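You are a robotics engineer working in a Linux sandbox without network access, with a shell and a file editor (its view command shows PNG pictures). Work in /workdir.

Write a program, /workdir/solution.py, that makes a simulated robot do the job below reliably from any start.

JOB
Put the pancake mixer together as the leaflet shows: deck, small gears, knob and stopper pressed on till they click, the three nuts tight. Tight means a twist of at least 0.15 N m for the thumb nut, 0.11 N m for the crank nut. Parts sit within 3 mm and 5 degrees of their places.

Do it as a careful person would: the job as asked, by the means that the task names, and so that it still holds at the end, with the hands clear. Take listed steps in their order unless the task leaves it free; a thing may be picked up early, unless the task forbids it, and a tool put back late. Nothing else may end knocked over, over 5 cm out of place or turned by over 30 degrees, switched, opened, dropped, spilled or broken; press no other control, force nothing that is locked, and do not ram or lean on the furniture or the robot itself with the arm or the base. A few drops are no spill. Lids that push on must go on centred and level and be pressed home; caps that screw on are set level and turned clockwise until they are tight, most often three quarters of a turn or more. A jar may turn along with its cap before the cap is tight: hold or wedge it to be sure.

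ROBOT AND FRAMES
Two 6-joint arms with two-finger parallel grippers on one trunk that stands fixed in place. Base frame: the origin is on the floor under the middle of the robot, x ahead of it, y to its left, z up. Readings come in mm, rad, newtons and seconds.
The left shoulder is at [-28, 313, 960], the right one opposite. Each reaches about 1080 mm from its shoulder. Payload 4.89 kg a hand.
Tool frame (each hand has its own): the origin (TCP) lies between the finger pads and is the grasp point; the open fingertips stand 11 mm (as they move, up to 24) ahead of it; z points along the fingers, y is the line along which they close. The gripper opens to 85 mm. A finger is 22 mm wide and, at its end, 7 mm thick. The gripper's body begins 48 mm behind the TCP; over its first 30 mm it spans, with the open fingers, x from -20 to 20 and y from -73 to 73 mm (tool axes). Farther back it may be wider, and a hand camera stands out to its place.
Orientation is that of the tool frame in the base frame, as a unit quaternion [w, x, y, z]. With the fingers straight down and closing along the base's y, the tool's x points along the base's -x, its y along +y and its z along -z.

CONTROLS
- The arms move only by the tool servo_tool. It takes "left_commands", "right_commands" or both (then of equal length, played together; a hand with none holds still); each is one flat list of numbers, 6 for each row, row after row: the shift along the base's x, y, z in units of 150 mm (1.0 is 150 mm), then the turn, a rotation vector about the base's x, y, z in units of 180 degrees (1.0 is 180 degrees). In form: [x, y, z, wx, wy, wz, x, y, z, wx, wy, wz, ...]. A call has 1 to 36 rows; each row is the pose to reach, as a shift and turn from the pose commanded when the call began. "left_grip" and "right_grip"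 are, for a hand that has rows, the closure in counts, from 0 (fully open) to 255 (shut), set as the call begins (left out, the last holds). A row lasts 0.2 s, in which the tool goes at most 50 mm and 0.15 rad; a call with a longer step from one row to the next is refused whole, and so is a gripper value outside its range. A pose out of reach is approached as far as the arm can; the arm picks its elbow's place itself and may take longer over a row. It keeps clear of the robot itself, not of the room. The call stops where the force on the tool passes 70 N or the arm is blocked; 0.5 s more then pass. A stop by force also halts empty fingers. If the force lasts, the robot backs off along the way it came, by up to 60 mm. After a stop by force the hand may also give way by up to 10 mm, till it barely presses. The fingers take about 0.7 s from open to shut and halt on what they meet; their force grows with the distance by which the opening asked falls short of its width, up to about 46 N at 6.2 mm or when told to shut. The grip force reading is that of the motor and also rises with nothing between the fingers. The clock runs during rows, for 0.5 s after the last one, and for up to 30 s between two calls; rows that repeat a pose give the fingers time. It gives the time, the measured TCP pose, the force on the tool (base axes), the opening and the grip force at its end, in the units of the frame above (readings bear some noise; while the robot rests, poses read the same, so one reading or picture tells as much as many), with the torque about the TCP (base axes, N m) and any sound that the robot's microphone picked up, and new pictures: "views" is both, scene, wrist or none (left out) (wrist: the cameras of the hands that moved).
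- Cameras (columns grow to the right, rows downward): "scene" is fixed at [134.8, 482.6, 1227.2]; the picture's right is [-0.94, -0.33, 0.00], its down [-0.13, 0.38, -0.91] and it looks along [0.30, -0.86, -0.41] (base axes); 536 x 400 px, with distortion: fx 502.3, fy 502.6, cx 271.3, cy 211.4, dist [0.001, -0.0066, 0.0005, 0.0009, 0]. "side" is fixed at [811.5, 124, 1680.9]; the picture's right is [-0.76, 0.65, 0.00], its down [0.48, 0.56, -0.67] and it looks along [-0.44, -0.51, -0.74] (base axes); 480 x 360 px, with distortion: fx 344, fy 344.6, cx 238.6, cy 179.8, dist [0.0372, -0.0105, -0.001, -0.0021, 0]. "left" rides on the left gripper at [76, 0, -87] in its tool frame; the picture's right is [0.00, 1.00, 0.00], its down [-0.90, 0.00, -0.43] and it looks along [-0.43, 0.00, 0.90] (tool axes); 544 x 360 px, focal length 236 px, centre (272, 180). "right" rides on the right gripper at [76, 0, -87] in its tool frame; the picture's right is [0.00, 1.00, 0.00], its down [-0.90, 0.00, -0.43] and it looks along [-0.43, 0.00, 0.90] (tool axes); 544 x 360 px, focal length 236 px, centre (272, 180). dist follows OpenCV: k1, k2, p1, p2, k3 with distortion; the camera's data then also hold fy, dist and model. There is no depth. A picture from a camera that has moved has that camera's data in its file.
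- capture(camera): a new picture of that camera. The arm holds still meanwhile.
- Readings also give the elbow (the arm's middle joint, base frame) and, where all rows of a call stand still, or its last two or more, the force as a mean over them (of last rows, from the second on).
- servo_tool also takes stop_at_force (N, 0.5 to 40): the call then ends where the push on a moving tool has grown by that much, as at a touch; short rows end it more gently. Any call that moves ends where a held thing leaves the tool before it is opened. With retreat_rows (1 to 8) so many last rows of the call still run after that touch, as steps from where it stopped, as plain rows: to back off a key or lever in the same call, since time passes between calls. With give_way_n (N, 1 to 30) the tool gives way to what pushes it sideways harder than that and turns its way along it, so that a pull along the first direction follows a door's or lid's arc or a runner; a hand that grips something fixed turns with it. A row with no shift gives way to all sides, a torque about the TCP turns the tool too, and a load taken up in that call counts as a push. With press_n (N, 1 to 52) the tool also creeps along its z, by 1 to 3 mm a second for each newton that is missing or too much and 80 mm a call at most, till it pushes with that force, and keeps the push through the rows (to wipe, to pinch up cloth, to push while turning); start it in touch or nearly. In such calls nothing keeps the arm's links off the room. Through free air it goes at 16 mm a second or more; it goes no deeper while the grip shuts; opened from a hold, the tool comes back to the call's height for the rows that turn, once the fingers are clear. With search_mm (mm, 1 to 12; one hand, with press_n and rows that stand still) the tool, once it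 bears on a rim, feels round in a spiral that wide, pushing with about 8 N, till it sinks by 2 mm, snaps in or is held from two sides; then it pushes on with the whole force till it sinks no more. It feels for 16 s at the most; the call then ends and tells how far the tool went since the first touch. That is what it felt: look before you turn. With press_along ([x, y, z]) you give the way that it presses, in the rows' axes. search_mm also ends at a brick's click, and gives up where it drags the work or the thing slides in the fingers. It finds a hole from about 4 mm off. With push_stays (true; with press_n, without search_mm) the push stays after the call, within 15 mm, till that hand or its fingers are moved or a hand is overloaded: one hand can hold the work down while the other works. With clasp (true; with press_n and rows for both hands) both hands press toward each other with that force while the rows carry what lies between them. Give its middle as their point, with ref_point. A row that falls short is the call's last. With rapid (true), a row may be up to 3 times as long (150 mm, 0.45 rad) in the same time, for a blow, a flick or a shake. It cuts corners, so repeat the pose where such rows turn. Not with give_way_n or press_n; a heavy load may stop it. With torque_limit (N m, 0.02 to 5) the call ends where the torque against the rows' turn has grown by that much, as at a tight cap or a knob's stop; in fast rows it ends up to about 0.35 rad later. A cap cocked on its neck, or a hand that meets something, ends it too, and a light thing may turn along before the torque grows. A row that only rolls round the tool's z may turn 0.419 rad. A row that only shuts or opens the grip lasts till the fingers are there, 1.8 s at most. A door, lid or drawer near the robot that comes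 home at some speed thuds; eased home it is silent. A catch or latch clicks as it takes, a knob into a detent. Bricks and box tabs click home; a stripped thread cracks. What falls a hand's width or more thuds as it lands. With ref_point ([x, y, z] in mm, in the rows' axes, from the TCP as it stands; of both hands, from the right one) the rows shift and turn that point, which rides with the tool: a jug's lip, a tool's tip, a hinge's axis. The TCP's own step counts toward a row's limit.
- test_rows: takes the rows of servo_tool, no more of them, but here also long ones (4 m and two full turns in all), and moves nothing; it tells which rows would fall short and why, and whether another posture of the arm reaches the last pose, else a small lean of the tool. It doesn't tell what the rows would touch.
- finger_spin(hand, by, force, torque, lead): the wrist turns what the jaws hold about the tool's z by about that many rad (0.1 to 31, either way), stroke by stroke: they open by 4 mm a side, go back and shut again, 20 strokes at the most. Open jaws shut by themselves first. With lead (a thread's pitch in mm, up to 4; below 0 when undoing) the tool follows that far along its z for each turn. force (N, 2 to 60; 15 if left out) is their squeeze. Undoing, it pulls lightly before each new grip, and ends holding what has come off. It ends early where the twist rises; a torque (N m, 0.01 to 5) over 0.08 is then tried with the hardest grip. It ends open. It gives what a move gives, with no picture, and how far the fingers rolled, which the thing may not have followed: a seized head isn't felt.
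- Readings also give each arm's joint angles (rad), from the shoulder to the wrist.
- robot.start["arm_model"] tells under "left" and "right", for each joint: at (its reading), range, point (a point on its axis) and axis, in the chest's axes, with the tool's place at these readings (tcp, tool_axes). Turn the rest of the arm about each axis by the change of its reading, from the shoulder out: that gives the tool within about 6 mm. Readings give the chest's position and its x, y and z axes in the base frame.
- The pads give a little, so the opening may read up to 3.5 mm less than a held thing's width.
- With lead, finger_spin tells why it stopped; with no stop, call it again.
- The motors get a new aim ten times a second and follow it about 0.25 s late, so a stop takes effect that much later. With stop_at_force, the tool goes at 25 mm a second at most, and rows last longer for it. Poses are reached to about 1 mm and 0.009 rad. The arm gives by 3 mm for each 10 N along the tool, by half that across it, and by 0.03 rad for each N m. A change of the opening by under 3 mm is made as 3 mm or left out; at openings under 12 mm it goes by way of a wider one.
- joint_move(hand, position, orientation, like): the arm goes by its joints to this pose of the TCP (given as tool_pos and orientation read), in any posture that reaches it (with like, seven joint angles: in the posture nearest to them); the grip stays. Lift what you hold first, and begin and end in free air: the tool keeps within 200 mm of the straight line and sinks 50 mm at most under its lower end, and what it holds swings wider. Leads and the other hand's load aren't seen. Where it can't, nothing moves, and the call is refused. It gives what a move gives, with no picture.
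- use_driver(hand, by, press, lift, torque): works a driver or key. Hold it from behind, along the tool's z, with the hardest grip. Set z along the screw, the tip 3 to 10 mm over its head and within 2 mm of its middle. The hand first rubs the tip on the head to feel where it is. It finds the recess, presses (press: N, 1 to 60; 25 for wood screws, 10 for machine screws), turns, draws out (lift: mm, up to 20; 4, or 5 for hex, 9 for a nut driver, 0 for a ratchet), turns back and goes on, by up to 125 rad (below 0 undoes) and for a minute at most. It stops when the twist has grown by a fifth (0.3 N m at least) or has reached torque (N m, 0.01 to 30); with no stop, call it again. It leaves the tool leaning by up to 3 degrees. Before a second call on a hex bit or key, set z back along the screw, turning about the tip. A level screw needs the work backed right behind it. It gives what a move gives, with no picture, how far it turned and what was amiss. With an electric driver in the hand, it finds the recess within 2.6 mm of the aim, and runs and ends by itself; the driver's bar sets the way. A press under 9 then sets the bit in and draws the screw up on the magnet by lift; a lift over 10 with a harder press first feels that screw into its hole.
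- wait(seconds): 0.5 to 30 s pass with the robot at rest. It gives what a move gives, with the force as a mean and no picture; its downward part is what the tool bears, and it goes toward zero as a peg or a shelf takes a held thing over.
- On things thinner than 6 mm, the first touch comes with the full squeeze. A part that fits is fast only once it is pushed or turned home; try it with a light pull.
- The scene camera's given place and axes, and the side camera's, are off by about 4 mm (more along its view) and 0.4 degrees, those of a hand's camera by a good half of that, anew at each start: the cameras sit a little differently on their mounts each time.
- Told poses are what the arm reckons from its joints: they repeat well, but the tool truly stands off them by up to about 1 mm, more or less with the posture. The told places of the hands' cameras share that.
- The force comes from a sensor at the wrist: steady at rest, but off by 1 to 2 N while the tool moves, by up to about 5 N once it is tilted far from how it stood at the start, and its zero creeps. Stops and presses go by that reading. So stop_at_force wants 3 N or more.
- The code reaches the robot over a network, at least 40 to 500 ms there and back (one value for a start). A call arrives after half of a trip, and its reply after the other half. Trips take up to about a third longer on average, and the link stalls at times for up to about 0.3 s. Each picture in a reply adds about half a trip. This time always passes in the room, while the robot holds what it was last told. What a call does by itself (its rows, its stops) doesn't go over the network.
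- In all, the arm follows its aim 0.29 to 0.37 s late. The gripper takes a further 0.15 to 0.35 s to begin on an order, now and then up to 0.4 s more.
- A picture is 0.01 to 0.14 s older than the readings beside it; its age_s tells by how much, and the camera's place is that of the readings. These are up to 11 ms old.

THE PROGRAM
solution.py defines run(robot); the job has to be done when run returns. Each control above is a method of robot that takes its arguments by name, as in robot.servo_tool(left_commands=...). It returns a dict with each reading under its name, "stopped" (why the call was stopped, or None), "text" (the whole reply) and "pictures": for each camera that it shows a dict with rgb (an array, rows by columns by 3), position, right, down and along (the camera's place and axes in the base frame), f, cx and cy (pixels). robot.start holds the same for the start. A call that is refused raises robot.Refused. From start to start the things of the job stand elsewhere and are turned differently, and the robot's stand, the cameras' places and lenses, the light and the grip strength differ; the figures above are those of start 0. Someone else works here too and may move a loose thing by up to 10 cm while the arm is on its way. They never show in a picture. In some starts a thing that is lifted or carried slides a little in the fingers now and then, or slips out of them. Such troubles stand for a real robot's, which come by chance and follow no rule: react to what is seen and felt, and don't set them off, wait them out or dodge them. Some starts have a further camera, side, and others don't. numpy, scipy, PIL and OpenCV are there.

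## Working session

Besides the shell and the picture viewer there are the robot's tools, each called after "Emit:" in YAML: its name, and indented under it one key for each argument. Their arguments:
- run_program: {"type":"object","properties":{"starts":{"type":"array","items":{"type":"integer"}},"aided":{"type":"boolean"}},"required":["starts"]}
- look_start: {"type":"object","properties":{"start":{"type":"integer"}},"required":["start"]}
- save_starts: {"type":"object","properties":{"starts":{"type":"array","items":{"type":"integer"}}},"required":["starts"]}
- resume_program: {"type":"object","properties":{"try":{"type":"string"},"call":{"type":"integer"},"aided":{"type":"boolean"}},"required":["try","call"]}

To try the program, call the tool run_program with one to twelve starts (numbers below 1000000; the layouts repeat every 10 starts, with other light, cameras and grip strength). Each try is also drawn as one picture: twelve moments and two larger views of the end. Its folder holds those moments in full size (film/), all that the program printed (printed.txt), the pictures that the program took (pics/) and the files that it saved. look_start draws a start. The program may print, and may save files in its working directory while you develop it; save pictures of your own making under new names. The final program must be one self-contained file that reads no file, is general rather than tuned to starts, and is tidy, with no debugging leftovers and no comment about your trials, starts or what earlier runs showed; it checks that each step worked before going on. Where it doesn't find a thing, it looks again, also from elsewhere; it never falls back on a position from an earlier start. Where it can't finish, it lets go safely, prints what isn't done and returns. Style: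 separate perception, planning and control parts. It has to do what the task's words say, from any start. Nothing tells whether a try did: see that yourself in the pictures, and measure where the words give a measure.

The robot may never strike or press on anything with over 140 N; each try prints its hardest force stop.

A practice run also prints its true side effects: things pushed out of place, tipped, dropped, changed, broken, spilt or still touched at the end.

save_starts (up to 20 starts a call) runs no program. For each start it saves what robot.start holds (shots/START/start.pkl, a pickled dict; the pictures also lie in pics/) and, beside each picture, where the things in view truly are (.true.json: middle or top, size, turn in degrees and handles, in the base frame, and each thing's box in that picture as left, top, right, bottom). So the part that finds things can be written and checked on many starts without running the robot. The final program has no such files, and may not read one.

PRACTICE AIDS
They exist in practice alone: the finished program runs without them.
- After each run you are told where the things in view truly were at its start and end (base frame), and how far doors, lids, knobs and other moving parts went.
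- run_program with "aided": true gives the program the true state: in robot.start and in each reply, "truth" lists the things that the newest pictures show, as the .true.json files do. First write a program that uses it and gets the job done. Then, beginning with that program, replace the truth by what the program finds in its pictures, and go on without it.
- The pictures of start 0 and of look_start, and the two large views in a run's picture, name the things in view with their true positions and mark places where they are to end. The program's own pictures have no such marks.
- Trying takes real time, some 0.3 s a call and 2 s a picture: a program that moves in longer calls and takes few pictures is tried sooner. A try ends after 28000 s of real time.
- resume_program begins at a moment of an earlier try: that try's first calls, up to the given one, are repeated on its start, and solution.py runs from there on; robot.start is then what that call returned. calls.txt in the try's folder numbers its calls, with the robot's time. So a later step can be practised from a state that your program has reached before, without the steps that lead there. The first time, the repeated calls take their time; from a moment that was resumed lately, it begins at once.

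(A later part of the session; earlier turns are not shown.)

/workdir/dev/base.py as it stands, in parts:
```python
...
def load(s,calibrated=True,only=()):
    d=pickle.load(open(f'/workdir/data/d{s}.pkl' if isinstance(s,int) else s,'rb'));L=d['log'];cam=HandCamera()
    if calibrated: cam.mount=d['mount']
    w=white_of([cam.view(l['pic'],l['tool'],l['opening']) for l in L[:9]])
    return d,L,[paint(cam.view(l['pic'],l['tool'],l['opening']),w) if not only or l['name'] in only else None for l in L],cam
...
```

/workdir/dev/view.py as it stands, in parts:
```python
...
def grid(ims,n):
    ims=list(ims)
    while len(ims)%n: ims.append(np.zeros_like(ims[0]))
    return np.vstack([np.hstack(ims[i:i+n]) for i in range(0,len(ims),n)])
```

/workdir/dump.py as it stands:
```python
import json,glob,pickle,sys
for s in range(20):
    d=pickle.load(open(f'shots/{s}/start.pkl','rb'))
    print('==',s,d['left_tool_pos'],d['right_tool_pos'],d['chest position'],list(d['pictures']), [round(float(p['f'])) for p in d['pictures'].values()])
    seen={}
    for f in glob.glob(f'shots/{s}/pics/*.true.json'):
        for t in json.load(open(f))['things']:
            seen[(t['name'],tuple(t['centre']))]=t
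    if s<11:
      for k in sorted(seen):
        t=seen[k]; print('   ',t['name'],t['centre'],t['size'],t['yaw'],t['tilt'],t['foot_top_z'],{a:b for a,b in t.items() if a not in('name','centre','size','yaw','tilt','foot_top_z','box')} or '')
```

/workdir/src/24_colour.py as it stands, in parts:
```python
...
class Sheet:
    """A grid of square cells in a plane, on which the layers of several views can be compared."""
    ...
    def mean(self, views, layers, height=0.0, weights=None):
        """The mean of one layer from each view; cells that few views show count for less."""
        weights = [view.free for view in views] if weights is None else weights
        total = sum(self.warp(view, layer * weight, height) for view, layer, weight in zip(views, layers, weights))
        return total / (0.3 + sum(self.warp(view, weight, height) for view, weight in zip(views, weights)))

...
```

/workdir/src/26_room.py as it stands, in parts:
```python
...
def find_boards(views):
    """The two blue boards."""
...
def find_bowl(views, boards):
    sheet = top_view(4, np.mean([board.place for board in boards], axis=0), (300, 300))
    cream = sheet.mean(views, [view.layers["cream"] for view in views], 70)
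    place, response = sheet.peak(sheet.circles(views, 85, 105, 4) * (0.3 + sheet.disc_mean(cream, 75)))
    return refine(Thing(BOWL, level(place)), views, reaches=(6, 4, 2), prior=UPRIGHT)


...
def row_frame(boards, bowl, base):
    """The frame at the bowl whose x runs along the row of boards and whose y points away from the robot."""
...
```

```bash
cd /workdir && cat dev/e7.py dev/e8.py dev/h0.py; python3 dump.py
```

```text
np.set_printoptions(precision=2,suppress=True,linewidth=200)
def brief(tag,r):
    T=rd(r);ex=[l[:90] for l in r['text'].split('\n') if l and not l.startswith(('left_','right_','chest','time_s','right joints','head pan'))]
    print(tag,np.round(T[:3,3],1),'open',r['right_opening'],'F',r['right_force'],'tq',r['right_torque'],'|',' / '.join(ex)[:420])
tip=fingertip
def cnt(w): return int(np.interp(w,[0,8.4,18.4,24.8,32.4,45.2,54.8,72.4,85.2],[255,230,200,180,160,120,90,40,0]))
def quality(shape,T,vs,others=()):
    return np.concatenate([edge_terms(T,v,*e,2)[2] for v in vs for e in [visible_edges(shape,T,v,others)] if len(e[0])]+[[0]]).mean()
def delta(a,b): return np.r_[b[:3,3]-a[:3,3],np.degrees(turn_between(a,b))]
class X:
  def __init__(s,robot):
    s.robot=robot;s.h=H(robot);s.k=s.h.k;s.cam=HandCamera();s.things={};s.fitted=[];s.log=[]
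  def call(s,tag,n=1,rows=None,**kw):
    s.h.last=s.robot.servo_tool(right_commands=rows or [0.0]*6*n,**kw)
    if tag: brief(tag,s.h.last)
    return s.h.last
  def look(s,n=''):
    r=s.call('',views='wrist');s.truth=r['truth'];v=s.cam.view(r['pictures']['right'],s.h.T,r['right_opening'])
    s.log.append(dict(name=n,pic=r['pictures']['right'],tool=s.h.T,opening=r['right_opening'],truth=r['truth']));return v
  def up(s,z): s.h.go(shifted(s.h.T,[0,0,max(0,z-s.h.T[2,3])]),hold=0)
  def over(s,T,z,**kw): s.up(z);s.h.go(shifted(T,[0,0,max(0,z-T[2,3])]),hold=0,**kw);s.h.go(T)
  def aim(s,c,d,roll,dist,z=0):
    p=np.array(c,float)
    for i in range(4):
        T=s.k.tool(p,d,roll);R=T[:3,:3];p=c-R@np.array([-0.40,0,0.916])*dist-R@[76,0,-87.4]
    s.over(s.k.tool(p,d,roll),z);return s.look()
  def settle(s,T,tag=''):
    e=[]
    for i in range(4):
        d=delta(T,s.h.T);e.append((round(float(np.linalg.norm(d[:2])),2),round(float(np.linalg.norm(d[3:])),2)))
        if e[-1][0]<.2 and e[-1][1]<.15: break
        s.h.go(T)
    print('  settle',tag,e)
  def vert(s,p,yaw):
    return min([pose(p,turn(EZ*(yaw+a))@np.diag([-1,1,-1.])) for a in (0,np.pi)],key=lambda T:abs(s.k.roll(T)))
  def locate(s,t):
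    sh=S[t['name']];z=749 if t['foot_top_z'][0]>745 else 740;c=np.r_[t['centre'][:2],z+sh.height*.7]
    s.up(980);vs=[s.aim(c,-EZ,rad(r),max(sh.radius*2.2,250 if c[1]<-550 and sh.height<100 else 190),980 if r==-60 else 0) for r in(-60,60)]
    t=min([u for u in s.truth if u['name']==t['name']],key=lambda u:np.linalg.norm(np.subtract(u['centre'],t['centre'])))
    out=[]
    for i in range(4 if 0<sh.period<1 else 1):
        T=level([0,0,0],rad(t['yaw'])+sh.period*i/4);T=shifted(T,np.r_[(t['centre']-apply(T,sh.middle))[:2],z])
        T=refine(sh,T,vs,reaches=(4,3,2),prior=stiffness(np.eye(3),(9,9,.1),(1e-4,1e-4,1)));out.append((quality(sh,T,vs),T))
    q,T=max(out,key=lambda a:a[0]);print(t['name'].upper(),t['tilt'],'q %.2f'%q,apply(T,sh.middle)-t['centre']);return T
  def pick(s,t,tipz,w,yaw=None):
    P=s.locate(t);p=P[:3,3]+[0,0,tipz+tip(w)];G=s.k.tool(p,-EZ,0) if yaw is None else s.vert(p,yaw_of(P))
    s.h.go(shifted(G,[0,0,s.h.T[2,3]-G[2,3]]),grip=cnt(w+14));s.h.go(shifted(G,[0,0,20]));s.h.go(G,stop_at_force=8);s.settle(G);s.call(' grip',right_grip=255)
    s.held=inverse(s.h.T)@P;s.sh=S[t['name']];s.w=w;s.up(1020)
  def deck(s,vs,others=()):
    D=refine(S['gear deck'],s.D,vs,others=[(sh,s.D@q) for sh,q in s.fitted]+list(others),reaches=(4,2,2),prior=stiffness(np.eye(3),(3,3,.03),(1e-4,1e-4,.05)))
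    print('  deck moved',delta(s.D,D));s.D=D
  def hover(s,seat,depth,yaws,err=(0,0),deck=True):
    Q=s.D@seat
    G=min([Q@level([0,0,0],a)@inverse(s.held) for a in yaws(Q@inverse(s.held))],key=lambda T:abs(s.k.roll(T)));rel=inverse(s.D)@G@s.held
    s.over(shifted(G,[0,0,depth+8]),1020);v=s.look('hover');P=s.h.T@s.held
    if deck: s.deck([v],[(s.sh,P)])
    P2=refine(s.sh,P,[v],reaches=(3,2,2),prior=stiffness(s.h.T[:3,:3],(1,.2,.5),(.002,.01,.01)));print('  in hand',delta(s.held,inverse(s.h.T)@P2),'q %.2f'%quality(s.sh,P2,[v]))
    s.rel=rel;G=shifted(s.D@rel@inverse(s.held),np.r_[err,0]);s.settle(shifted(G,[0,0,depth+4]));return G
  def down(s,G):
    s.h.go(shifted(G,[0,0,-3]),stop_at_force=4);print('  touch at',delta(G,s.h.T),s.h.last['right_force'],'snap' in s.h.last['text'])
  def press(s,G,forces):
    for f in forces:
        r=s.call('',5,press_n=f);print('  press',f,delta(G,s.h.T)[:3],r['right_force'],[l for l in r['text'].split('\n') if 'heard' in l])
        if 'snap' in r['text'] or 'click' in r['text']: break
  def release(s,n,fit=True):
    s.call('',right_grip=cnt(s.w+10));s.up(s.h.T[2,3]+30);s.up(960)
    if fit: s.fitted.append((s.sh,s.rel))
    v=s.look('after '+n);s.deck([v]);print('  truth',[(t['name'],t['centre'],t['yaw'],t['tilt']) for t in s.truth if (n in t['name'] or t['name']=='gear deck') and np.hypot(*(np.array(t['centre'])[:2]-s.D[:2,3]))<90])
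  def along(s,a): return lambda T:[yaw_of(s.D)+a-yaw_of(T),yaw_of(s.D)+a-yaw_of(T)+np.pi]
  def screw(s,G,tq):
    s.press(G,[6])
    for i in range(3):
        s.h.last=s.robot.finger_spin(hand='right',by=25,force=15,torque=tq,lead=1.0);brief('  spin',s.h.last);print('   z',delta(G,s.h.T)[:3])
        if 'stopped' in s.h.last['text']: break
def run(robot):
    s=X(robot);h=s.h;h.last=park(robot);k=s.k
    try: job(s,h,k)
    finally: pickle.dump(dict(log=s.log,mount=s.cam.mount),open('log.pkl','wb'))
def job(s,h,k):
    s.up(1050);things={}
    for p in ([450,-200,1050],[450,-750,1050]):
        h.go(k.tool(p,-EZ,0));s.look('survey')
        for t in s.truth: things[(t['name'],tuple(t['centre']))]=t
    get=lambda n:[t for t in things.values() if t['name']==n and t['tilt'] in(0,180)]
    d=get('gear deck')[0];c=np.r_[d['centre'][:2],765.];f=unit(np.r_[(c-k.base)[:2],0]);e=np.cross(EZ,f)
    vs=[s.aim(c,-EZ+t,rad(r),250,900) for t,r in [(0*f,-120),(e*.45,-90),(f*.45,0),(-e*.45,0),(0*f,60),(e*.45,90),(0*f,150)]]
    P=s.cam.calibrate(S['gear deck'],level([*c[:2],749],rad(d['yaw'])),vs);print('mount',delta(NOMINAL_MOUNT,s.cam.mount),P[:3,3])
    b=get('mixer bowl')[0];c=np.r_[b['centre'][:2],830.];s.up(980)
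    vs=[s.aim(c,-EZ,rad(r),260) for r in (90,0,-90)];B=refine(S['mixer bowl'],level([*c[:2],740]),vs);print('bowl',B[:3,3],np.degrees(tilt_of(B)))
    s.pick(d,15,12);s.D=level([*B[:2,3],837],yaw_of(h.T@s.held));same=lambda T:[0]
    G=s.hover(np.eye(4),8,same,deck=False);s.down(G);s.press(G,[10,20,30,45]);s.release('deck',False)
    for t in get('filler stopper'): s.pick(t,11.5,16);G=s.hover(level([0,-60,5]),7,s.along(np.pi/2));s.down(G);s.press(G,[10,20,30,45]);s.release('stopper')
    for t,x in zip(get('wire beater'),(42,-42)): s.pick(t,95.5,10);G=s.hover(level([x,0,-75]),87,s.along(0));s.down(G);s.press(G,[8]);s.release('beater')
    for t,x in zip(get('small gear'),(42,-42)): s.pick(t,2,23);G=s.hover(level([x,0,19]),12,s.along(0));s.down(G);s.press(G,[10,20,30,45]);s.release('small')
    s.pick(get('large gear wheel')[0],22,22);G=s.hover(level([0,0,12]),61,s.along(0));s.down(G);s.press(G,[8]);s.release('large')
    s.pick(get('gear cover')[0],25.5,34,0);G=s.hover(level([0,0,12]),61,lambda T:[0,np.pi]);s.down(G);s.press(G,[8]);s.release('cover')
    for t,x in zip(get('thumb nut'),(70,-70)): s.pick(t,4.5,24);G=s.hover(level([x,0,36]),12,s.along(0));s.down(G);s.screw(G,.2);s.release('thumb')
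    s.pick(get('crank arm')[0],1.5,29,0);G=s.hover(level([0,0,49],np.pi/2),24,same);s.down(G);s.press(G,[8]);s.release('crank arm')
    for t in get('crank nut'): s.pick(t,4.5,24);G=s.hover(level([0,0,62]),11,s.along(0));s.down(G);s.screw(G,.15);s.release('crank')
    for t in get('crank knob'): s.pick(t,10,26);G=s.hover(level([0,55,59]),18,s.along(np.pi/2));s.down(G);s.press(G,[10,20,30,45]);s.release('crank')
def run(robot):
    s=X(robot);h=s.h;k=s.k;T0=h.T;print(T0[:3,3],k.roll(T0),h.last['right_opening'])
    G=pose([419.3,-508.3,901.3],T0[:3,:3])
    def peck(o):
        h.go(shifted(G,[*o,14.5]),hold=0);h.go(shifted(G,[*o,5]),stop_at_force=4);print(o,delta(G,h.T)[:3],h.last['right_force'],h.last['time_s']);h.go(shifted(h.T,[0,0,G[2,3]+14.5-h.T[2,3]]),hold=0)
    for o in [(0,0),(-1,0),(-2,0),(1,0),(0,1),(0,-1),(-1,1),(-1,-1),(-.5,2),(-.5,-2),(-.5,0)]: peck(o)
    R=k.tool(G[:3,3],-EZ,-2.8);G=R
    h.go(shifted(G,[1.2,1.2,14.5]));h.go(shifted(G,[1.2,1.2,5]),stop_at_force=4);print('off',delta(G,h.T)[:3])
    s.call('search',3,press_n=8,search_mm=3);print(delta(G,h.T)[:3],h.last['time_s']);C=h.T[:3,3].copy()
    def roll(a,step,tag,dz=0,**kw):
        n=int(np.ceil(abs(a)/step));o=np.r_[(C-h.T[:3,3])[:2],0]
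        rows=[float(x) for i in range(1,n+1) for x in [o[0]/150*i/n,o[1]/150*i/n,dz*i/n/150,0,0,-a*i/n/np.pi]]
        r0=k.roll(h.T);s.call('',rows=rows,**kw);r=h.last
        if tag: print(tag,'rolled %.2f'%(k.roll(h.T)-r0),delta(G,h.T)[:3],'F',r['right_force'],'tq',r['right_torque'],r['right_opening'],r['right_grasp_force'],r['time_s'],str(r['stopped'])[:70],[l for l in r['text'].split('\n') if 'heard' in l])
    for i in range(10):
        try: roll(5.6,.4,'stroke',torque_limit=.07,**({'press_n':4} if i==0 else {'dz':-.9}))
        except robot.Refused as e: print(e);return
        if h.last['stopped']: break
        s.call('',right_grip=cnt(33));roll(-2.8-k.roll(h.T),.4,'');s.call('',right_grip=cnt(21.5));print('  regrip',h.last['right_opening'],h.last['right_grasp_force'],h.last['right_force'],h.last['right_torque'])
    s.call('',right_grip=cnt(33));roll(-2.8-k.roll(h.T),.4,'');s.call('hard',right_grip=255);s.call('press',4,press_n=15)
    for i in range(26):
        roll(.12 if i<14 else .3,.06,'step',press_n=15);print('     ',[t['yaw'] for t in robot.capture(camera='right')['truth'] if t['name'] in('gear deck','thumb nut')] if i%4==0 else '')
        if 'crack' in h.last['text']: break
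import pickle,time
def rd(r,h='right'):
    q=r[h+'_orientation'];return pose(r[h+'_tool_pos'],Rotation.from_quat([q[1],q[2],q[3],q[0]]).as_matrix())
class H:
    def __init__(s,robot):
        s.r=robot;s.last=robot.start;s.k=Kinematics(robot.start);s.log=[]
    @property
    def T(s): return rd(s.last)
    def go(s,T,grip=None,hold=1,**kw):
        P=s.k.path(s.T,T);P+=[P[-1]]*hold
        while P:
            o=s.T;n=min(len(P),18);rows=[np.r_[(p[:3,3]-o[:3,3])/150,turn_between(o,p)/np.pi] for p in P[:n]];P=P[n:]
            a={} if grip is None else {'right_grip':grip}
            s.last=s.r.servo_tool(right_commands=[float(x) for x in np.concatenate(rows)],**a,**kw)
            if s.last['stopped']: return
            if 'reach' in s.last['text']: print('SHORT',np.round(T[:3,3]),[l for l in s.last['text'].split('\n') if 'reach' in l]);return
    def shot(s,n):
        r=s.r.capture(camera='right');s.log.append(dict(name=n,pic=r['pictures']['right'],tool=s.T,opening=s.last['right_opening'],truth=r.get('truth'),q=s.last['right_joint angles']));return r
def park(robot):
    o=rd(robot.start,'left')[:3,3];t=np.array([380,560,1180.]);a=o+[0,0,max(0,1120-o[2])]
    pts=[o+(a-o)*i/3 for i in (1,2,3)]+[a+(t-a)*i/18 for i in range(1,19)]
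    r=robot.servo_tool(left_commands=[float(x) for p in pts for x in np.r_[(p-o)/150,0,0,0]]);print(r['stopped'],r['left_tool_pos'],r['left_elbow']);return r
== 0 [466.0, -88.1, 1074.0] [207.6, -923.2, 1107.9] [0.1, -0.1, 960.0] ['scene', 'right', 'left', 'side'] [502, 236, 236, 344]
    crank arm [507.0, -861.0, 762.0] [80.0, 30.0, 28.0] -92.0 12 [740.0, 784.0] 
    crank knob [481.0, -749.0, 764.0] [27.0, 27.0, 31.0] 135.0 0 [749.0, 780.0] 
    crank nut [462.0, -591.0, 757.0] [27.0, 26.0, 16.0] 17.0 0 [749.0, 764.0] 
    filler stopper [461.0, -257.0, 760.0] [32.0, 32.0, 23.0] -154.0 0 [749.0, 772.0] 
    gear cover [346.0, -622.0, 767.0] [168.0, 76.0, 36.0] -135.0 0 [749.0, 785.0] 
    gear deck [528.0, -71.0, 785.0] [174.0, 174.0, 73.0] 63.0 5 [737.0, 832.0] 
    large gear wheel [544.0, -244.0, 774.0] [59.0, 59.0, 50.0] 21.0 0 [749.0, 799.0] 
    mixer bowl [429.0, -407.0, 792.0] [174.0, 174.0, 105.0] -101.0 0 [740.0, 845.0] 
    plastic board [438.0, -147.0, 744.0] [270.0, 250.0, 9.0] -94.0 0 [740.0, 749.0] 
    small gear [342.0, -14.0, 755.0] [23.0, 23.0, 12.0] -117.0 0 [749.0, 761.0] 
    small gear [355.0, -129.0, 755.0] [23.0, 23.0, 12.0] 115.0 0 [749.0, 761.0] 
    thumb nut [401.0, -820.0, 757.0] [24.0, 23.0, 16.0] -27.0 0 [749.0, 764.0] 
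    thumb nut [417.0, -756.0, 757.0] [24.0, 23.0, 16.0] 124.0 0 [749.0, 764.0] 
    wire beater [344.0, -844.0, 802.0] [36.0, 36.0, 106.0] -84.0 0 [749.0, 855.0] 
    wire beater [624.0, -718.0, 756.0] [36.0, 36.0, 106.0] -82.0 86 [731.0, 780.0] 
== 1 [559.0, -40.7, 1082.3] [207.8, -920.7, 1020.3] [0.1, -0.0, 960.0] ['scene', 'right', 'left', 'side'] [561, 236, 236, 479]
    crank arm [508.0, -943.0, 763.0] [80.0, 30.0, 28.0] -64.0 0 [749.0, 777.0] 
    crank knob [588.0, -906.0, 752.0] [27.0, 27.0, 31.0] -84.0 80 [731.0, 774.0] 
    crank nut [573.0, -859.0, 753.0] [27.0, 26.0, 16.0] 160.0 30 [738.0, 768.0] 
    filler stopper [497.0, -279.0, 760.0] [32.0, 32.0, 23.0] -133.0 0 [749.0, 772.0] 
    gear cover [356.0, -875.0, 767.0] [168.0, 76.0, 36.0] -77.0 0 [749.0, 785.0] 
    gear deck [510.0, -129.0, 785.0] [174.0, 174.0, 73.0] 61.0 0 [749.0, 822.0] 
    large gear wheel [322.0, -330.0, 774.0] [59.0, 59.0, 50.0] -145.0 0 [749.0, 799.0] 
    mixer bowl [467.0, -539.0, 792.0] [174.0, 174.0, 105.0] 174.0 0 [740.0, 845.0] 
    plastic board [439.0, -820.0, 762.0] [270.0, 250.0, 45.0] -90.0 0 [740.0, 785.0] 
    plastic board [446.0, -232.0, 744.0] [270.0, 250.0, 9.0] -99.0 0 [740.0, 749.0] 
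    small gear [356.0, -177.0, 755.0] [23.0, 23.0, 12.0] -99.0 0 [749.0, 761.0] 
    small gear [424.0, -298.0, 755.0] [23.0, 23.0, 12.0] 149.0 0 [749.0, 761.0] 
    thumb nut [382.0, -686.0, 757.0] [24.0, 23.0, 16.0] 97.0 0 [749.0, 764.0] 
    thumb nut [556.0, -704.0, 757.0] [24.0, 23.0, 16.0] -6.0 0 [749.0, 764.0] 
    wire beater [336.0, -728.0, 802.0] [36.0, 36.0, 106.0] -97.0 0 [749.0, 855.0] 
    wire beater [529.0, -795.0, 802.0] [36.0, 36.0, 106.0] -90.0 0 [749.0, 855.0] 
== 2 [465.8, -90.4, 1059.0] [394.6, -450.9, 1043.4] [0.1, 0.3, 960.2] ['scene', 'right', 'left', 'side'] [543, 236, 236, 465]
    crank arm [442.0, -920.0, 758.0] [80.0, 30.0, 28.0] 2.0 23 [738.0, 778.0] 
    crank knob [503.0, -639.0, 764.0] [27.0, 27.0, 31.0] -57.0 0 [749.0, 780.0] 
    crank nut [545.0, -718.0, 757.0] [27.0, 26.0, 16.0] 41.0 0 [749.0, 764.0] 
    filler stopper [512.0, -262.0, 760.0] [32.0, 32.0, 23.0] -4.0 0 [749.0, 772.0] 
    gear cover [402.0, -732.0, 767.0] [168.0, 76.0, 36.0] -86.0 0 [749.0, 785.0] 
    gear deck [560.0, -136.0, 785.0] [174.0, 174.0, 73.0] -93.0 0 [749.0, 822.0] 
    large gear wheel [363.0, -284.0, 769.0] [59.0, 59.0, 50.0] 55.0 24 [732.0, 807.0] 
    mixer bowl [528.0, -470.0, 792.0] [174.0, 174.0, 105.0] -166.0 0 [740.0, 845.0] 
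    plastic board [483.0, -767.0, 762.0] [270.0, 250.0, 45.0] -86.0 0 [740.0, 785.0] 
    plastic board [512.0, -155.0, 744.0] [270.0, 250.0, 9.0] -96.0 0 [740.0, 749.0] 
    small gear [382.0, -83.0, 751.0] [23.0, 23.0, 12.0] -96.0 90 [737.0, 765.0] 
    small gear [447.0, -262.0, 755.0] [23.0, 23.0, 12.0] -92.0 0 [749.0, 761.0] 
    thumb nut [472.0, -736.0, 757.0] [24.0, 23.0, 16.0] 62.0 0 [749.0, 764.0] 
    thumb nut [605.0, -737.0, 757.0] [24.0, 23.0, 16.0] -92.0 0 [749.0, 764.0] 
    wire beater [551.0, -955.0, 756.0] [36.0, 36.0, 106.0] -5.0 87 [731.0, 780.0] 
    wire beater [672.0, -833.0, 756.0] [36.0, 36.0, 106.0] -89.0 86 [727.0, 785.0] 
== 3 [466.1, -89.6, 1064.4] [332.3, -511.2, 1118.8] [0.0, -0.0, 960.0] ['scene', 'right', 'left', 'side'] [561, 236, 236, 429]
    crank arm [490.0, -862.0, 762.0] [80.0, 30.0, 28.0] 77.0 12 [739.0, 784.0] 
    crank knob [635.0, -721.0, 753.0] [27.0, 27.0, 31.0] -104.0 79 [732.0, 774.0] 
    crank nut [503.0, -697.0, 757.0] [27.0, 26.0, 16.0] 65.0 0 [749.0, 764.0] 
    filler stopper [446.0, -136.0, 760.0] [32.0, 32.0, 23.0] 25.0 0 [749.0, 772.0] 
    gear cover [363.0, -632.0, 764.0] [168.0, 76.0, 36.0] -90.0 7 [739.0, 790.0] 
    gear deck [522.0, -3.0, 784.0] [174.0, 174.0, 73.0] -15.0 6 [737.0, 831.0] 
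    large gear wheel [394.0, -295.0, 765.0] [59.0, 59.0, 50.0] -24.0 0 [740.0, 790.0] 
    mixer bowl [577.0, -442.0, 792.0] [174.0, 174.0, 105.0] -2.0 0 [740.0, 845.0] 
    plastic board [471.0, -143.0, 744.0] [270.0, 250.0, 9.0] -96.0 0 [740.0, 749.0] 
    small gear [370.0, -8.0, 755.0] [23.0, 23.0, 12.0] 81.0 0 [749.0, 761.0] 
    small gear [377.0, -191.0, 755.0] [23.0, 23.0, 12.0] 78.0 0 [749.0, 761.0] 
    thumb nut [436.0, -636.0, 757.0] [24.0, 23.0, 16.0] -9.0 0 [749.0, 764.0] 
    thumb nut [445.0, -728.0, 757.0] [24.0, 23.0, 16.0] -123.0 0 [749.0, 764.0] 
    wire beater [579.0, -620.0, 802.0] [36.0, 36.0, 106.0] -90.0 0 [749.0, 855.0] 
    wire beater [677.0, -820.0, 756.0] [36.0, 36.0, 106.0] 102.0 86 [727.0, 785.0] 
== 4 [473.9, -27.7, 1098.5] [350.6, -892.2, 1063.1] [0.1, -0.3, 960.1] ['scene', 'right', 'left', 'side'] [520, 236, 236, 405]
    crank arm [639.0, -767.0, 763.0] [80.0, 30.0, 28.0] 167.0 0 [749.0, 777.0] 
    crank knob [688.0, -861.0, 752.0] [27.0, 27.0, 31.0] 93.0 80 [731.0, 774.0] 
    crank nut [487.0, -863.0, 753.0] [27.0, 26.0, 16.0] 77.0 30 [739.0, 768.0] 
    filler stopper [630.0, -229.0, 760.0] [32.0, 32.0, 23.0] -7.0 0 [749.0, 772.0] 
    gear cover [436.0, -701.0, 767.0] [168.0, 76.0, 36.0] -173.0 0 [749.0, 785.0] 
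    gear deck [667.0, -78.0, 783.0] [174.0, 174.0, 73.0] -102.0 5 [736.0, 829.0] 
    large gear wheel [517.0, -278.0, 774.0] [59.0, 59.0, 50.0] 159.0 0 [749.0, 799.0] 
    mixer bowl [532.0, -438.0, 792.0] [174.0, 174.0, 105.0] -102.0 0 [740.0, 845.0] 
    plastic board [539.0, -720.0, 762.0] [270.0, 250.0, 45.0] -90.0 0 [740.0, 785.0] 
    plastic board [539.0, -149.0, 744.0] [270.0, 250.0, 9.0] -98.0 0 [740.0, 749.0] 
    small gear [424.0, -7.0, 751.0] [23.0, 23.0, 12.0] 59.0 35 [737.0, 765.0] 
    small gear [522.0, -175.0, 755.0] [23.0, 23.0, 12.0] -121.0 0 [749.0, 761.0] 
    thumb nut [560.0, -681.0, 757.0] [24.0, 23.0, 16.0] 139.0 0 [749.0, 764.0] 
    thumb nut [561.0, -576.0, 751.0] [24.0, 23.0, 16.0] -3.0 49 [737.0, 765.0] 
    wire beater [417.0, -835.0, 802.0] [36.0, 36.0, 106.0] 58.0 0 [749.0, 855.0] 
    wire beater [680.0, -705.0, 793.0] [36.0, 36.0, 106.0] -67.0 0 [740.0, 846.0] 
== 5 [555.3, -76.4, 1019.4] [438.5, -504.2, 1075.5] [-0.1, -0.2, 960.0] ['scene', 'right', 'left', 'side'] [561, 236, 236, 479]
    crank arm [620.0, -883.0, 763.0] [80.0, 30.0, 28.0] 160.0 0 [749.0, 777.0] 
    crank knob [718.0, -806.0, 764.0] [27.0, 27.0, 31.0] -6.0 0 [749.0, 780.0] 
    crank nut [530.0, -913.0, 753.0] [27.0, 26.0, 16.0] 27.0 30 [738.0, 768.0] 
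    filler stopper [522.0, -230.0, 756.0] [32.0, 32.0, 23.0] 50.0 47 [732.0, 780.0] 
    gear cover [566.0, -755.0, 767.0] [168.0, 76.0, 36.0] -83.0 0 [749.0, 785.0] 
    gear deck [774.0, -99.0, 783.0] [174.0, 174.0, 73.0] 174.0 5 [736.0, 829.0] 
    large gear wheel [516.0, -309.0, 769.0] [59.0, 59.0, 50.0] 162.0 21 [732.0, 806.0] 
    mixer bowl [609.0, -483.0, 792.0] [174.0, 174.0, 105.0] 163.0 0 [740.0, 845.0] 
    plastic board [654.0, -190.0, 744.0] [270.0, 250.0, 9.0] -88.0 0 [740.0, 749.0] 
    small gear [521.0, -171.0, 751.0] [23.0, 23.0, 12.0] -37.0 38 [737.0, 766.0] 
    small gear [552.0, -94.0, 755.0] [23.0, 23.0, 12.0] -88.0 0 [749.0, 761.0] 
    thumb nut [623.0, -676.0, 757.0] [24.0, 23.0, 16.0] 82.0 0 [749.0, 764.0] 
    thumb nut [759.0, -883.0, 757.0] [24.0, 23.0, 16.0] 56.0 0 [749.0, 764.0] 
    wire beater [662.0, -756.0, 802.0] [36.0, 36.0, 106.0] 154.0 0 [749.0, 855.0] 
    wire beater [819.0, -699.0, 756.0] [36.0, 36.0, 106.0] 120.0 87 [728.0, 784.0] 
== 6 [469.3, -69.4, 1098.7] [207.9, -916.5, 1056.5] [0.1, -0.0, 960.1] ['scene', 'right', 'left', 'side'] [561, 236, 236, 338]
    crank arm [457.0, -870.0, 763.0] [80.0, 30.0, 28.0] -90.0 0 [749.0, 777.0] 
    crank knob [461.0, -790.0, 764.0] [27.0, 27.0, 31.0] -145.0 0 [749.0, 780.0] 
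    crank nut [307.0, -926.0, 753.0] [27.0, 26.0, 16.0] 26.0 31 [738.0, 769.0] 
    filler stopper [326.0, -265.0, 760.0] [32.0, 32.0, 23.0] 135.0 0 [749.0, 772.0] 
    gear cover [358.0, -754.0, 767.0] [168.0, 76.0, 36.0] 95.0 0 [749.0, 785.0] 
    gear deck [501.0, -250.0, 785.0] [174.0, 174.0, 73.0] 171.0 0 [749.0, 822.0] 
    large gear wheel [359.0, -350.0, 774.0] [59.0, 59.0, 50.0] -89.0 0 [749.0, 799.0] 
    mixer bowl [402.0, -555.0, 792.0] [174.0, 174.0, 105.0] -174.0 0 [740.0, 845.0] 
    plastic board [439.0, -820.0, 762.0] [270.0, 250.0, 45.0] -90.0 0 [740.0, 785.0] 
    plastic board [441.0, -253.0, 744.0] [270.0, 250.0, 9.0] -89.0 0 [740.0, 749.0] 
    small gear [312.0, -117.0, 751.0] [23.0, 23.0, 12.0] -17.0 35 [737.0, 765.0] 
    small gear [453.0, -401.0, 751.0] [23.0, 23.0, 12.0] -179.0 90 [737.0, 765.0] 
    thumb nut [518.0, -838.0, 757.0] [24.0, 23.0, 16.0] 179.0 0 [749.0, 764.0] 
    thumb nut [574.0, -896.0, 750.0] [24.0, 23.0, 16.0] 62.0 18 [737.0, 762.0] 
    wire beater [463.0, -951.0, 802.0] [36.0, 36.0, 106.0] -75.0 0 [749.0, 855.0] 
    wire beater [629.0, -778.0, 756.0] [36.0, 36.0, 106.0] 97.0 86 [731.0, 780.0] 
== 7 [555.5, -73.7, 1080.9] [360.6, -479.8, 1014.2] [-0.0, 0.0, 960.0] ['scene', 'right', 'left', 'side'] [509, 236, 236, 290]
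    crank arm [477.0, -815.0, 763.0] [80.0, 30.0, 28.0] -86.0 0 [749.0, 777.0] 
    crank knob [462.0, -715.0, 764.0] [27.0, 27.0, 31.0] 102.0 0 [749.0, 780.0] 
    crank nut [338.0, -912.0, 754.0] [27.0, 26.0, 16.0] -8.0 35 [737.0, 770.0] 
    filler stopper [526.0, -270.0, 760.0] [32.0, 32.0, 23.0] 162.0 0 [749.0, 772.0] 
    gear cover [375.0, -731.0, 767.0] [168.0, 76.0, 36.0] -86.0 0 [749.0, 785.0] 
    gear deck [499.0, -80.0, 785.0] [174.0, 174.0, 73.0] 31.0 0 [749.0, 822.0] 
    large gear wheel [315.0, -261.0, 774.0] [59.0, 59.0, 50.0] -102.0 0 [749.0, 799.0] 
    mixer bowl [412.0, -462.0, 792.0] [174.0, 174.0, 105.0] 132.0 0 [740.0, 845.0] 
    plastic board [444.0, -166.0, 744.0] [270.0, 250.0, 9.0] -93.0 0 [740.0, 749.0] 
    plastic board [456.0, -766.0, 762.0] [270.0, 250.0, 45.0] -86.0 0 [740.0, 785.0] 
    small gear [309.0, -192.0, 751.0] [23.0, 23.0, 12.0] 0.0 36 [739.0, 763.0] 
    small gear [421.0, -274.0, 755.0] [23.0, 23.0, 12.0] 72.0 0 [749.0, 761.0] 
    thumb nut [436.0, -892.0, 757.0] [24.0, 23.0, 16.0] -51.0 0 [749.0, 764.0] 
    thumb nut [555.0, -799.0, 757.0] [24.0, 23.0, 16.0] -133.0 0 [749.0, 764.0] 
    wire beater [482.0, -644.0, 802.0] [36.0, 36.0, 106.0] 128.0 0 [749.0, 855.0] 
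    wire beater [565.0, -703.0, 802.0] [36.0, 36.0, 106.0] 91.0 0 [749.0, 855.0] 
== 8 [556.5, -70.6, 1049.7] [207.2, -916.0, 1020.0] [0.0, 0.0, 960.0] ['scene', 'right', 'left', 'side'] [255, 236, 236, 431]
    crank arm [511.0, -913.0, 763.0] [80.0, 30.0, 28.0] 167.0 0 [749.0, 777.0] 
    crank knob [544.0, -822.0, 764.0] [27.0, 27.0, 31.0] 25.0 0 [749.0, 780.0] 
    crank nut [366.0, -891.0, 757.0] [27.0, 26.0, 16.0] -163.0 0 [749.0, 764.0] 
    filler stopper [593.0, -342.0, 756.0] [32.0, 32.0, 23.0] -177.0 36 [736.0, 776.0] 
    gear cover [425.0, -733.0, 767.0] [168.0, 76.0, 36.0] -97.0 0 [749.0, 785.0] 
    gear deck [532.0, -111.0, 785.0] [174.0, 174.0, 73.0] -159.0 0 [749.0, 822.0] 
    large gear wheel [424.0, -290.0, 774.0] [59.0, 59.0, 50.0] 160.0 0 [749.0, 799.0] 
    mixer bowl [484.0, -484.0, 792.0] [174.0, 174.0, 105.0] 97.0 0 [740.0, 845.0] 
    plastic board [483.0, -191.0, 744.0] [270.0, 250.0, 9.0] -93.0 0 [740.0, 749.0] 
    plastic board [498.0, -781.0, 762.0] [270.0, 250.0, 45.0] -97.0 0 [740.0, 785.0] 
    small gear [335.0, -142.0, 746.0] [23.0, 23.0, 12.0] 38.0 180 [740.0, 752.0] 
    small gear [496.0, -280.0, 755.0] [23.0, 23.0, 12.0] 100.0 0 [749.0, 761.0] 
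    thumb nut [512.0, -771.0, 757.0] [24.0, 23.0, 16.0] 26.0 0 [749.0, 764.0] 
    thumb nut [594.0, -895.0, 757.0] [24.0, 23.0, 16.0] -169.0 0 [749.0, 764.0] 
    wire beater [489.0, -844.0, 802.0] [36.0, 36.0, 106.0] -86.0 0 [749.0, 855.0] 
    wire beater [599.0, -692.0, 802.0] [36.0, 36.0, 106.0] -97.0 0 [749.0, 855.0] 
== 9 [544.8, 132.1, 1113.7] [602.2, -345.6, 1031.9] [-0.3, 0.0, 960.1] ['scene', 'right', 'left', 'side'] [561, 236, 236, 406]
    crank arm [1076.0, -327.0, 763.0] [80.0, 30.0, 28.0] 124.0 0 [749.0, 777.0] 
    crank knob [901.0, -441.0, 764.0] [27.0, 27.0, 31.0] 19.0 0 [749.0, 780.0] 
    crank nut [1017.0, -393.0, 757.0] [27.0, 26.0, 16.0] -40.0 0 [749.0, 764.0] 
    filler stopper [496.0, 16.0, 760.0] [32.0, 32.0, 23.0] -166.0 0 [749.0, 772.0] 
    gear cover [813.0, -320.0, 767.0] [168.0, 76.0, 36.0] 108.0 0 [749.0, 785.0] 
    gear deck [484.0, 211.0, 785.0] [174.0, 174.0, 73.0] -149.0 0 [749.0, 822.0] 
    large gear wheel [704.0, 119.0, 769.0] [59.0, 59.0, 50.0] 154.0 20 [732.0, 806.0] 
    mixer bowl [726.0, -105.0, 792.0] [174.0, 174.0, 105.0] -31.0 0 [740.0, 845.0] 
    plastic board [523.0, 98.0, 744.0] [270.0, 250.0, 9.0] -45.0 0 [740.0, 749.0] 
    plastic board [926.0, -305.0, 762.0] [270.0, 250.0, 45.0] -45.0 0 [740.0, 785.0] 
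    small gear [348.0, 84.0, 751.0] [23.0, 23.0, 12.0] -114.0 35 [738.0, 764.0] 
    small gear [601.0, 16.0, 755.0] [23.0, 23.0, 12.0] -124.0 0 [749.0, 761.0] 
    thumb nut [937.0, -482.0, 757.0] [24.0, 23.0, 16.0] -117.0 0 [749.0, 764.0] 
    thumb nut [969.0, -287.0, 757.0] [24.0, 23.0, 16.0] -14.0 0 [749.0, 764.0] 
    wire beater [948.0, -408.0, 802.0] [36.0, 36.0, 106.0] -79.0 0 [749.0, 855.0] 
    wire beater [995.0, -173.0, 793.0] [36.0, 36.0, 106.0] 85.0 0 [740.0, 846.0] 
== 10 [560.8, -17.3, 1092.9] [207.6, -922.0, 1026.0] [-0.0, -0.1, 959.8] ['scene', 'right', 'left', 'side'] [496, 236, 236, 410]
    crank arm [507.0, -861.0, 762.0] [80.0, 30.0, 28.0] -92.0 12 [740.0, 784.0] 
    crank knob [481.0, -749.0, 764.0] [27.0, 27.0, 31.0] 135.0 0 [749.0, 780.0] 
    crank nut [462.0, -591.0, 757.0] [27.0, 26.0, 16.0] 17.0 0 [749.0, 764.0] 
    filler stopper [461.0, -257.0, 760.0] [32.0, 32.0, 23.0] -154.0 0 [749.0, 772.0] 
    gear cover [346.0, -622.0, 767.0] [168.0, 76.0, 36.0] -135.0 0 [749.0, 785.0] 
    gear deck [528.0, -71.0, 785.0] [174.0, 174.0, 73.0] 63.0 5 [737.0, 832.0] 
    large gear wheel [544.0, -244.0, 774.0] [59.0, 59.0, 50.0] 21.0 0 [749.0, 799.0] 
    mixer bowl [429.0, -407.0, 792.0] [174.0, 174.0, 105.0] -101.0 0 [740.0, 845.0] 
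    plastic board [438.0, -147.0, 744.0] [270.0, 250.0, 9.0] -94.0 0 [740.0, 749.0] 
    plastic board [439.0, -720.0, 762.0] [270.0, 250.0, 45.0] -90.0 0 [740.0, 785.0] 
    small gear [342.0, -14.0, 755.0] [23.0, 23.0, 12.0] -117.0 0 [749.0, 761.0] 
    small gear [355.0, -129.0, 755.0] [23.0, 23.0, 12.0] 115.0 0 [749.0, 761.0] 
    thumb nut [401.0, -820.0, 757.0] [24.0, 23.0, 16.0] -27.0 0 [749.0, 764.0] 
    thumb nut [417.0, -756.0, 757.0] [24.0, 23.0, 16.0] 124.0 0 [749.0, 764.0] 
    wire beater [344.0, -844.0, 802.0] [36.0, 36.0, 106.0] -84.0 0 [749.0, 855.0] 
    wire beater [624.0, -718.0, 756.0] [36.0, 36.0, 106.0] -82.0 86 [731.0, 780.0] 
== 11 [381.9, -68.4, 1085.3] [207.0, -923.7, 1026.1] [-0.1, 0.1, 960.1] ['scene', 'right', 'left', 'side'] [542, 236, 236, 479]
== 12 [559.6, -29.9, 1024.3] [351.3, -892.7, 1096.1] [0.1, -0.0, 960.1] ['scene', 'right', 'left', 'side'] [454, 236, 236, 479]
== 13 [557.8, -54.9, 1025.1] [316.1, -788.7, 1018.8] [0.1, -0.1, 960.2] ['scene', 'right', 'left', 'side'] [556, 236, 236, 445]
== 14 [553.9, -85.2, 1015.2] [349.6, -900.3, 1028.3] [0.0, -0.1, 960.0] ['scene', 'right', 'left', 'side'] [546, 236, 236, 334]
== 15 [560.2, -8.2, 1038.3] [350.8, -891.0, 1089.3] [-0.0, -0.1, 960.0] ['scene', 'right', 'left', 'side'] [561, 236, 236, 444]
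== 16 [470.4, -58.8, 1120.5] [364.7, -502.7, 1043.4] [-0.2, -0.1, 959.9] ['scene', 'right', 'left', 'side'] [494, 236, 236, 479]
== 17 [557.9, -58.0, 1034.3] [207.0, -923.3, 1025.2] [-0.0, 0.1, 960.2] ['scene', 'right', 'left', 'side'] [561, 236, 236, 442]
== 18 [560.7, -1.8, 1093.0] [417.4, -495.3, 1081.5] [-0.1, 0.1, 959.8] ['scene', 'right', 'left', 'side'] [535, 236, 236, 408]
== 19 [609.7, 116.1, 1068.4] [580.2, -365.3, 1047.3] [0.0, 0.1, 960.2] ['scene', 'right', 'left', 'side'] [561, 236, 236, 402]
```

```bash
cd /workdir/dev && cat view.py && cat > t12.py <<'EOF'
from base import *
ims=[]
for s in (0,2,5,6,8,9):
    d,L,vs,cam=load(s,True,('survey',));sv=vs[:9]
    boards=find_boards(sv);bowl=find_bowl(sv,boards);row=row_frame(boards,bowl,np.array([60,-420,960]))
    sheet=Sheet(row,(-750,750),(-450,450),3)
    im=np.dstack([sheet.mean(sv,[v.image[...,c]/(v.floor*4.6) for v in sv]) for c in (2,1,0)])
    ims.append((255*np.clip(im,0,1)**.7).astype(np.uint8)[::-1])
cv2.imwrite('/workdir/tmp/tops.png',V.grid(ims,3))
EOF
OMP_NUM_THREADS=1 python3 t12.py
```

```text
import cv2,pickle,numpy as np,sys
sys.path.insert(0,'/workdir')
def proj(p,X):
    d=np.atleast_2d(X)-p['position'];z=d@p['along']
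    return np.c_[p['cx']+p['f']*(d@p['right'])/z,p['cy']+p['f']*(d@p['down'])/z]
def crop(p,X,half,out=400,gain=1.3):
    u,v=proj(p,X)[0];z=(np.array(X)-p['position'])@p['along'];h=half*p['f']/z;s=out/(2*h)
    M=np.array([[-s,0,out/2+s*u],[0,-s,out/2+s*v]])
    im=cv2.warpAffine(p['rgb'][:,:,::-1],M,(out,out),flags=cv2.INTER_CUBIC)
    return (255*np.clip(im/255*gain,0,1)**0.8).astype(np.uint8)
def grid(ims,n):
    ims=list(ims)
    while len(ims)%n: ims.append(np.zeros_like(ims[0]))
    return np.vstack([np.hstack(ims[i:i+n]) for i in range(0,len(ims),n)])
```

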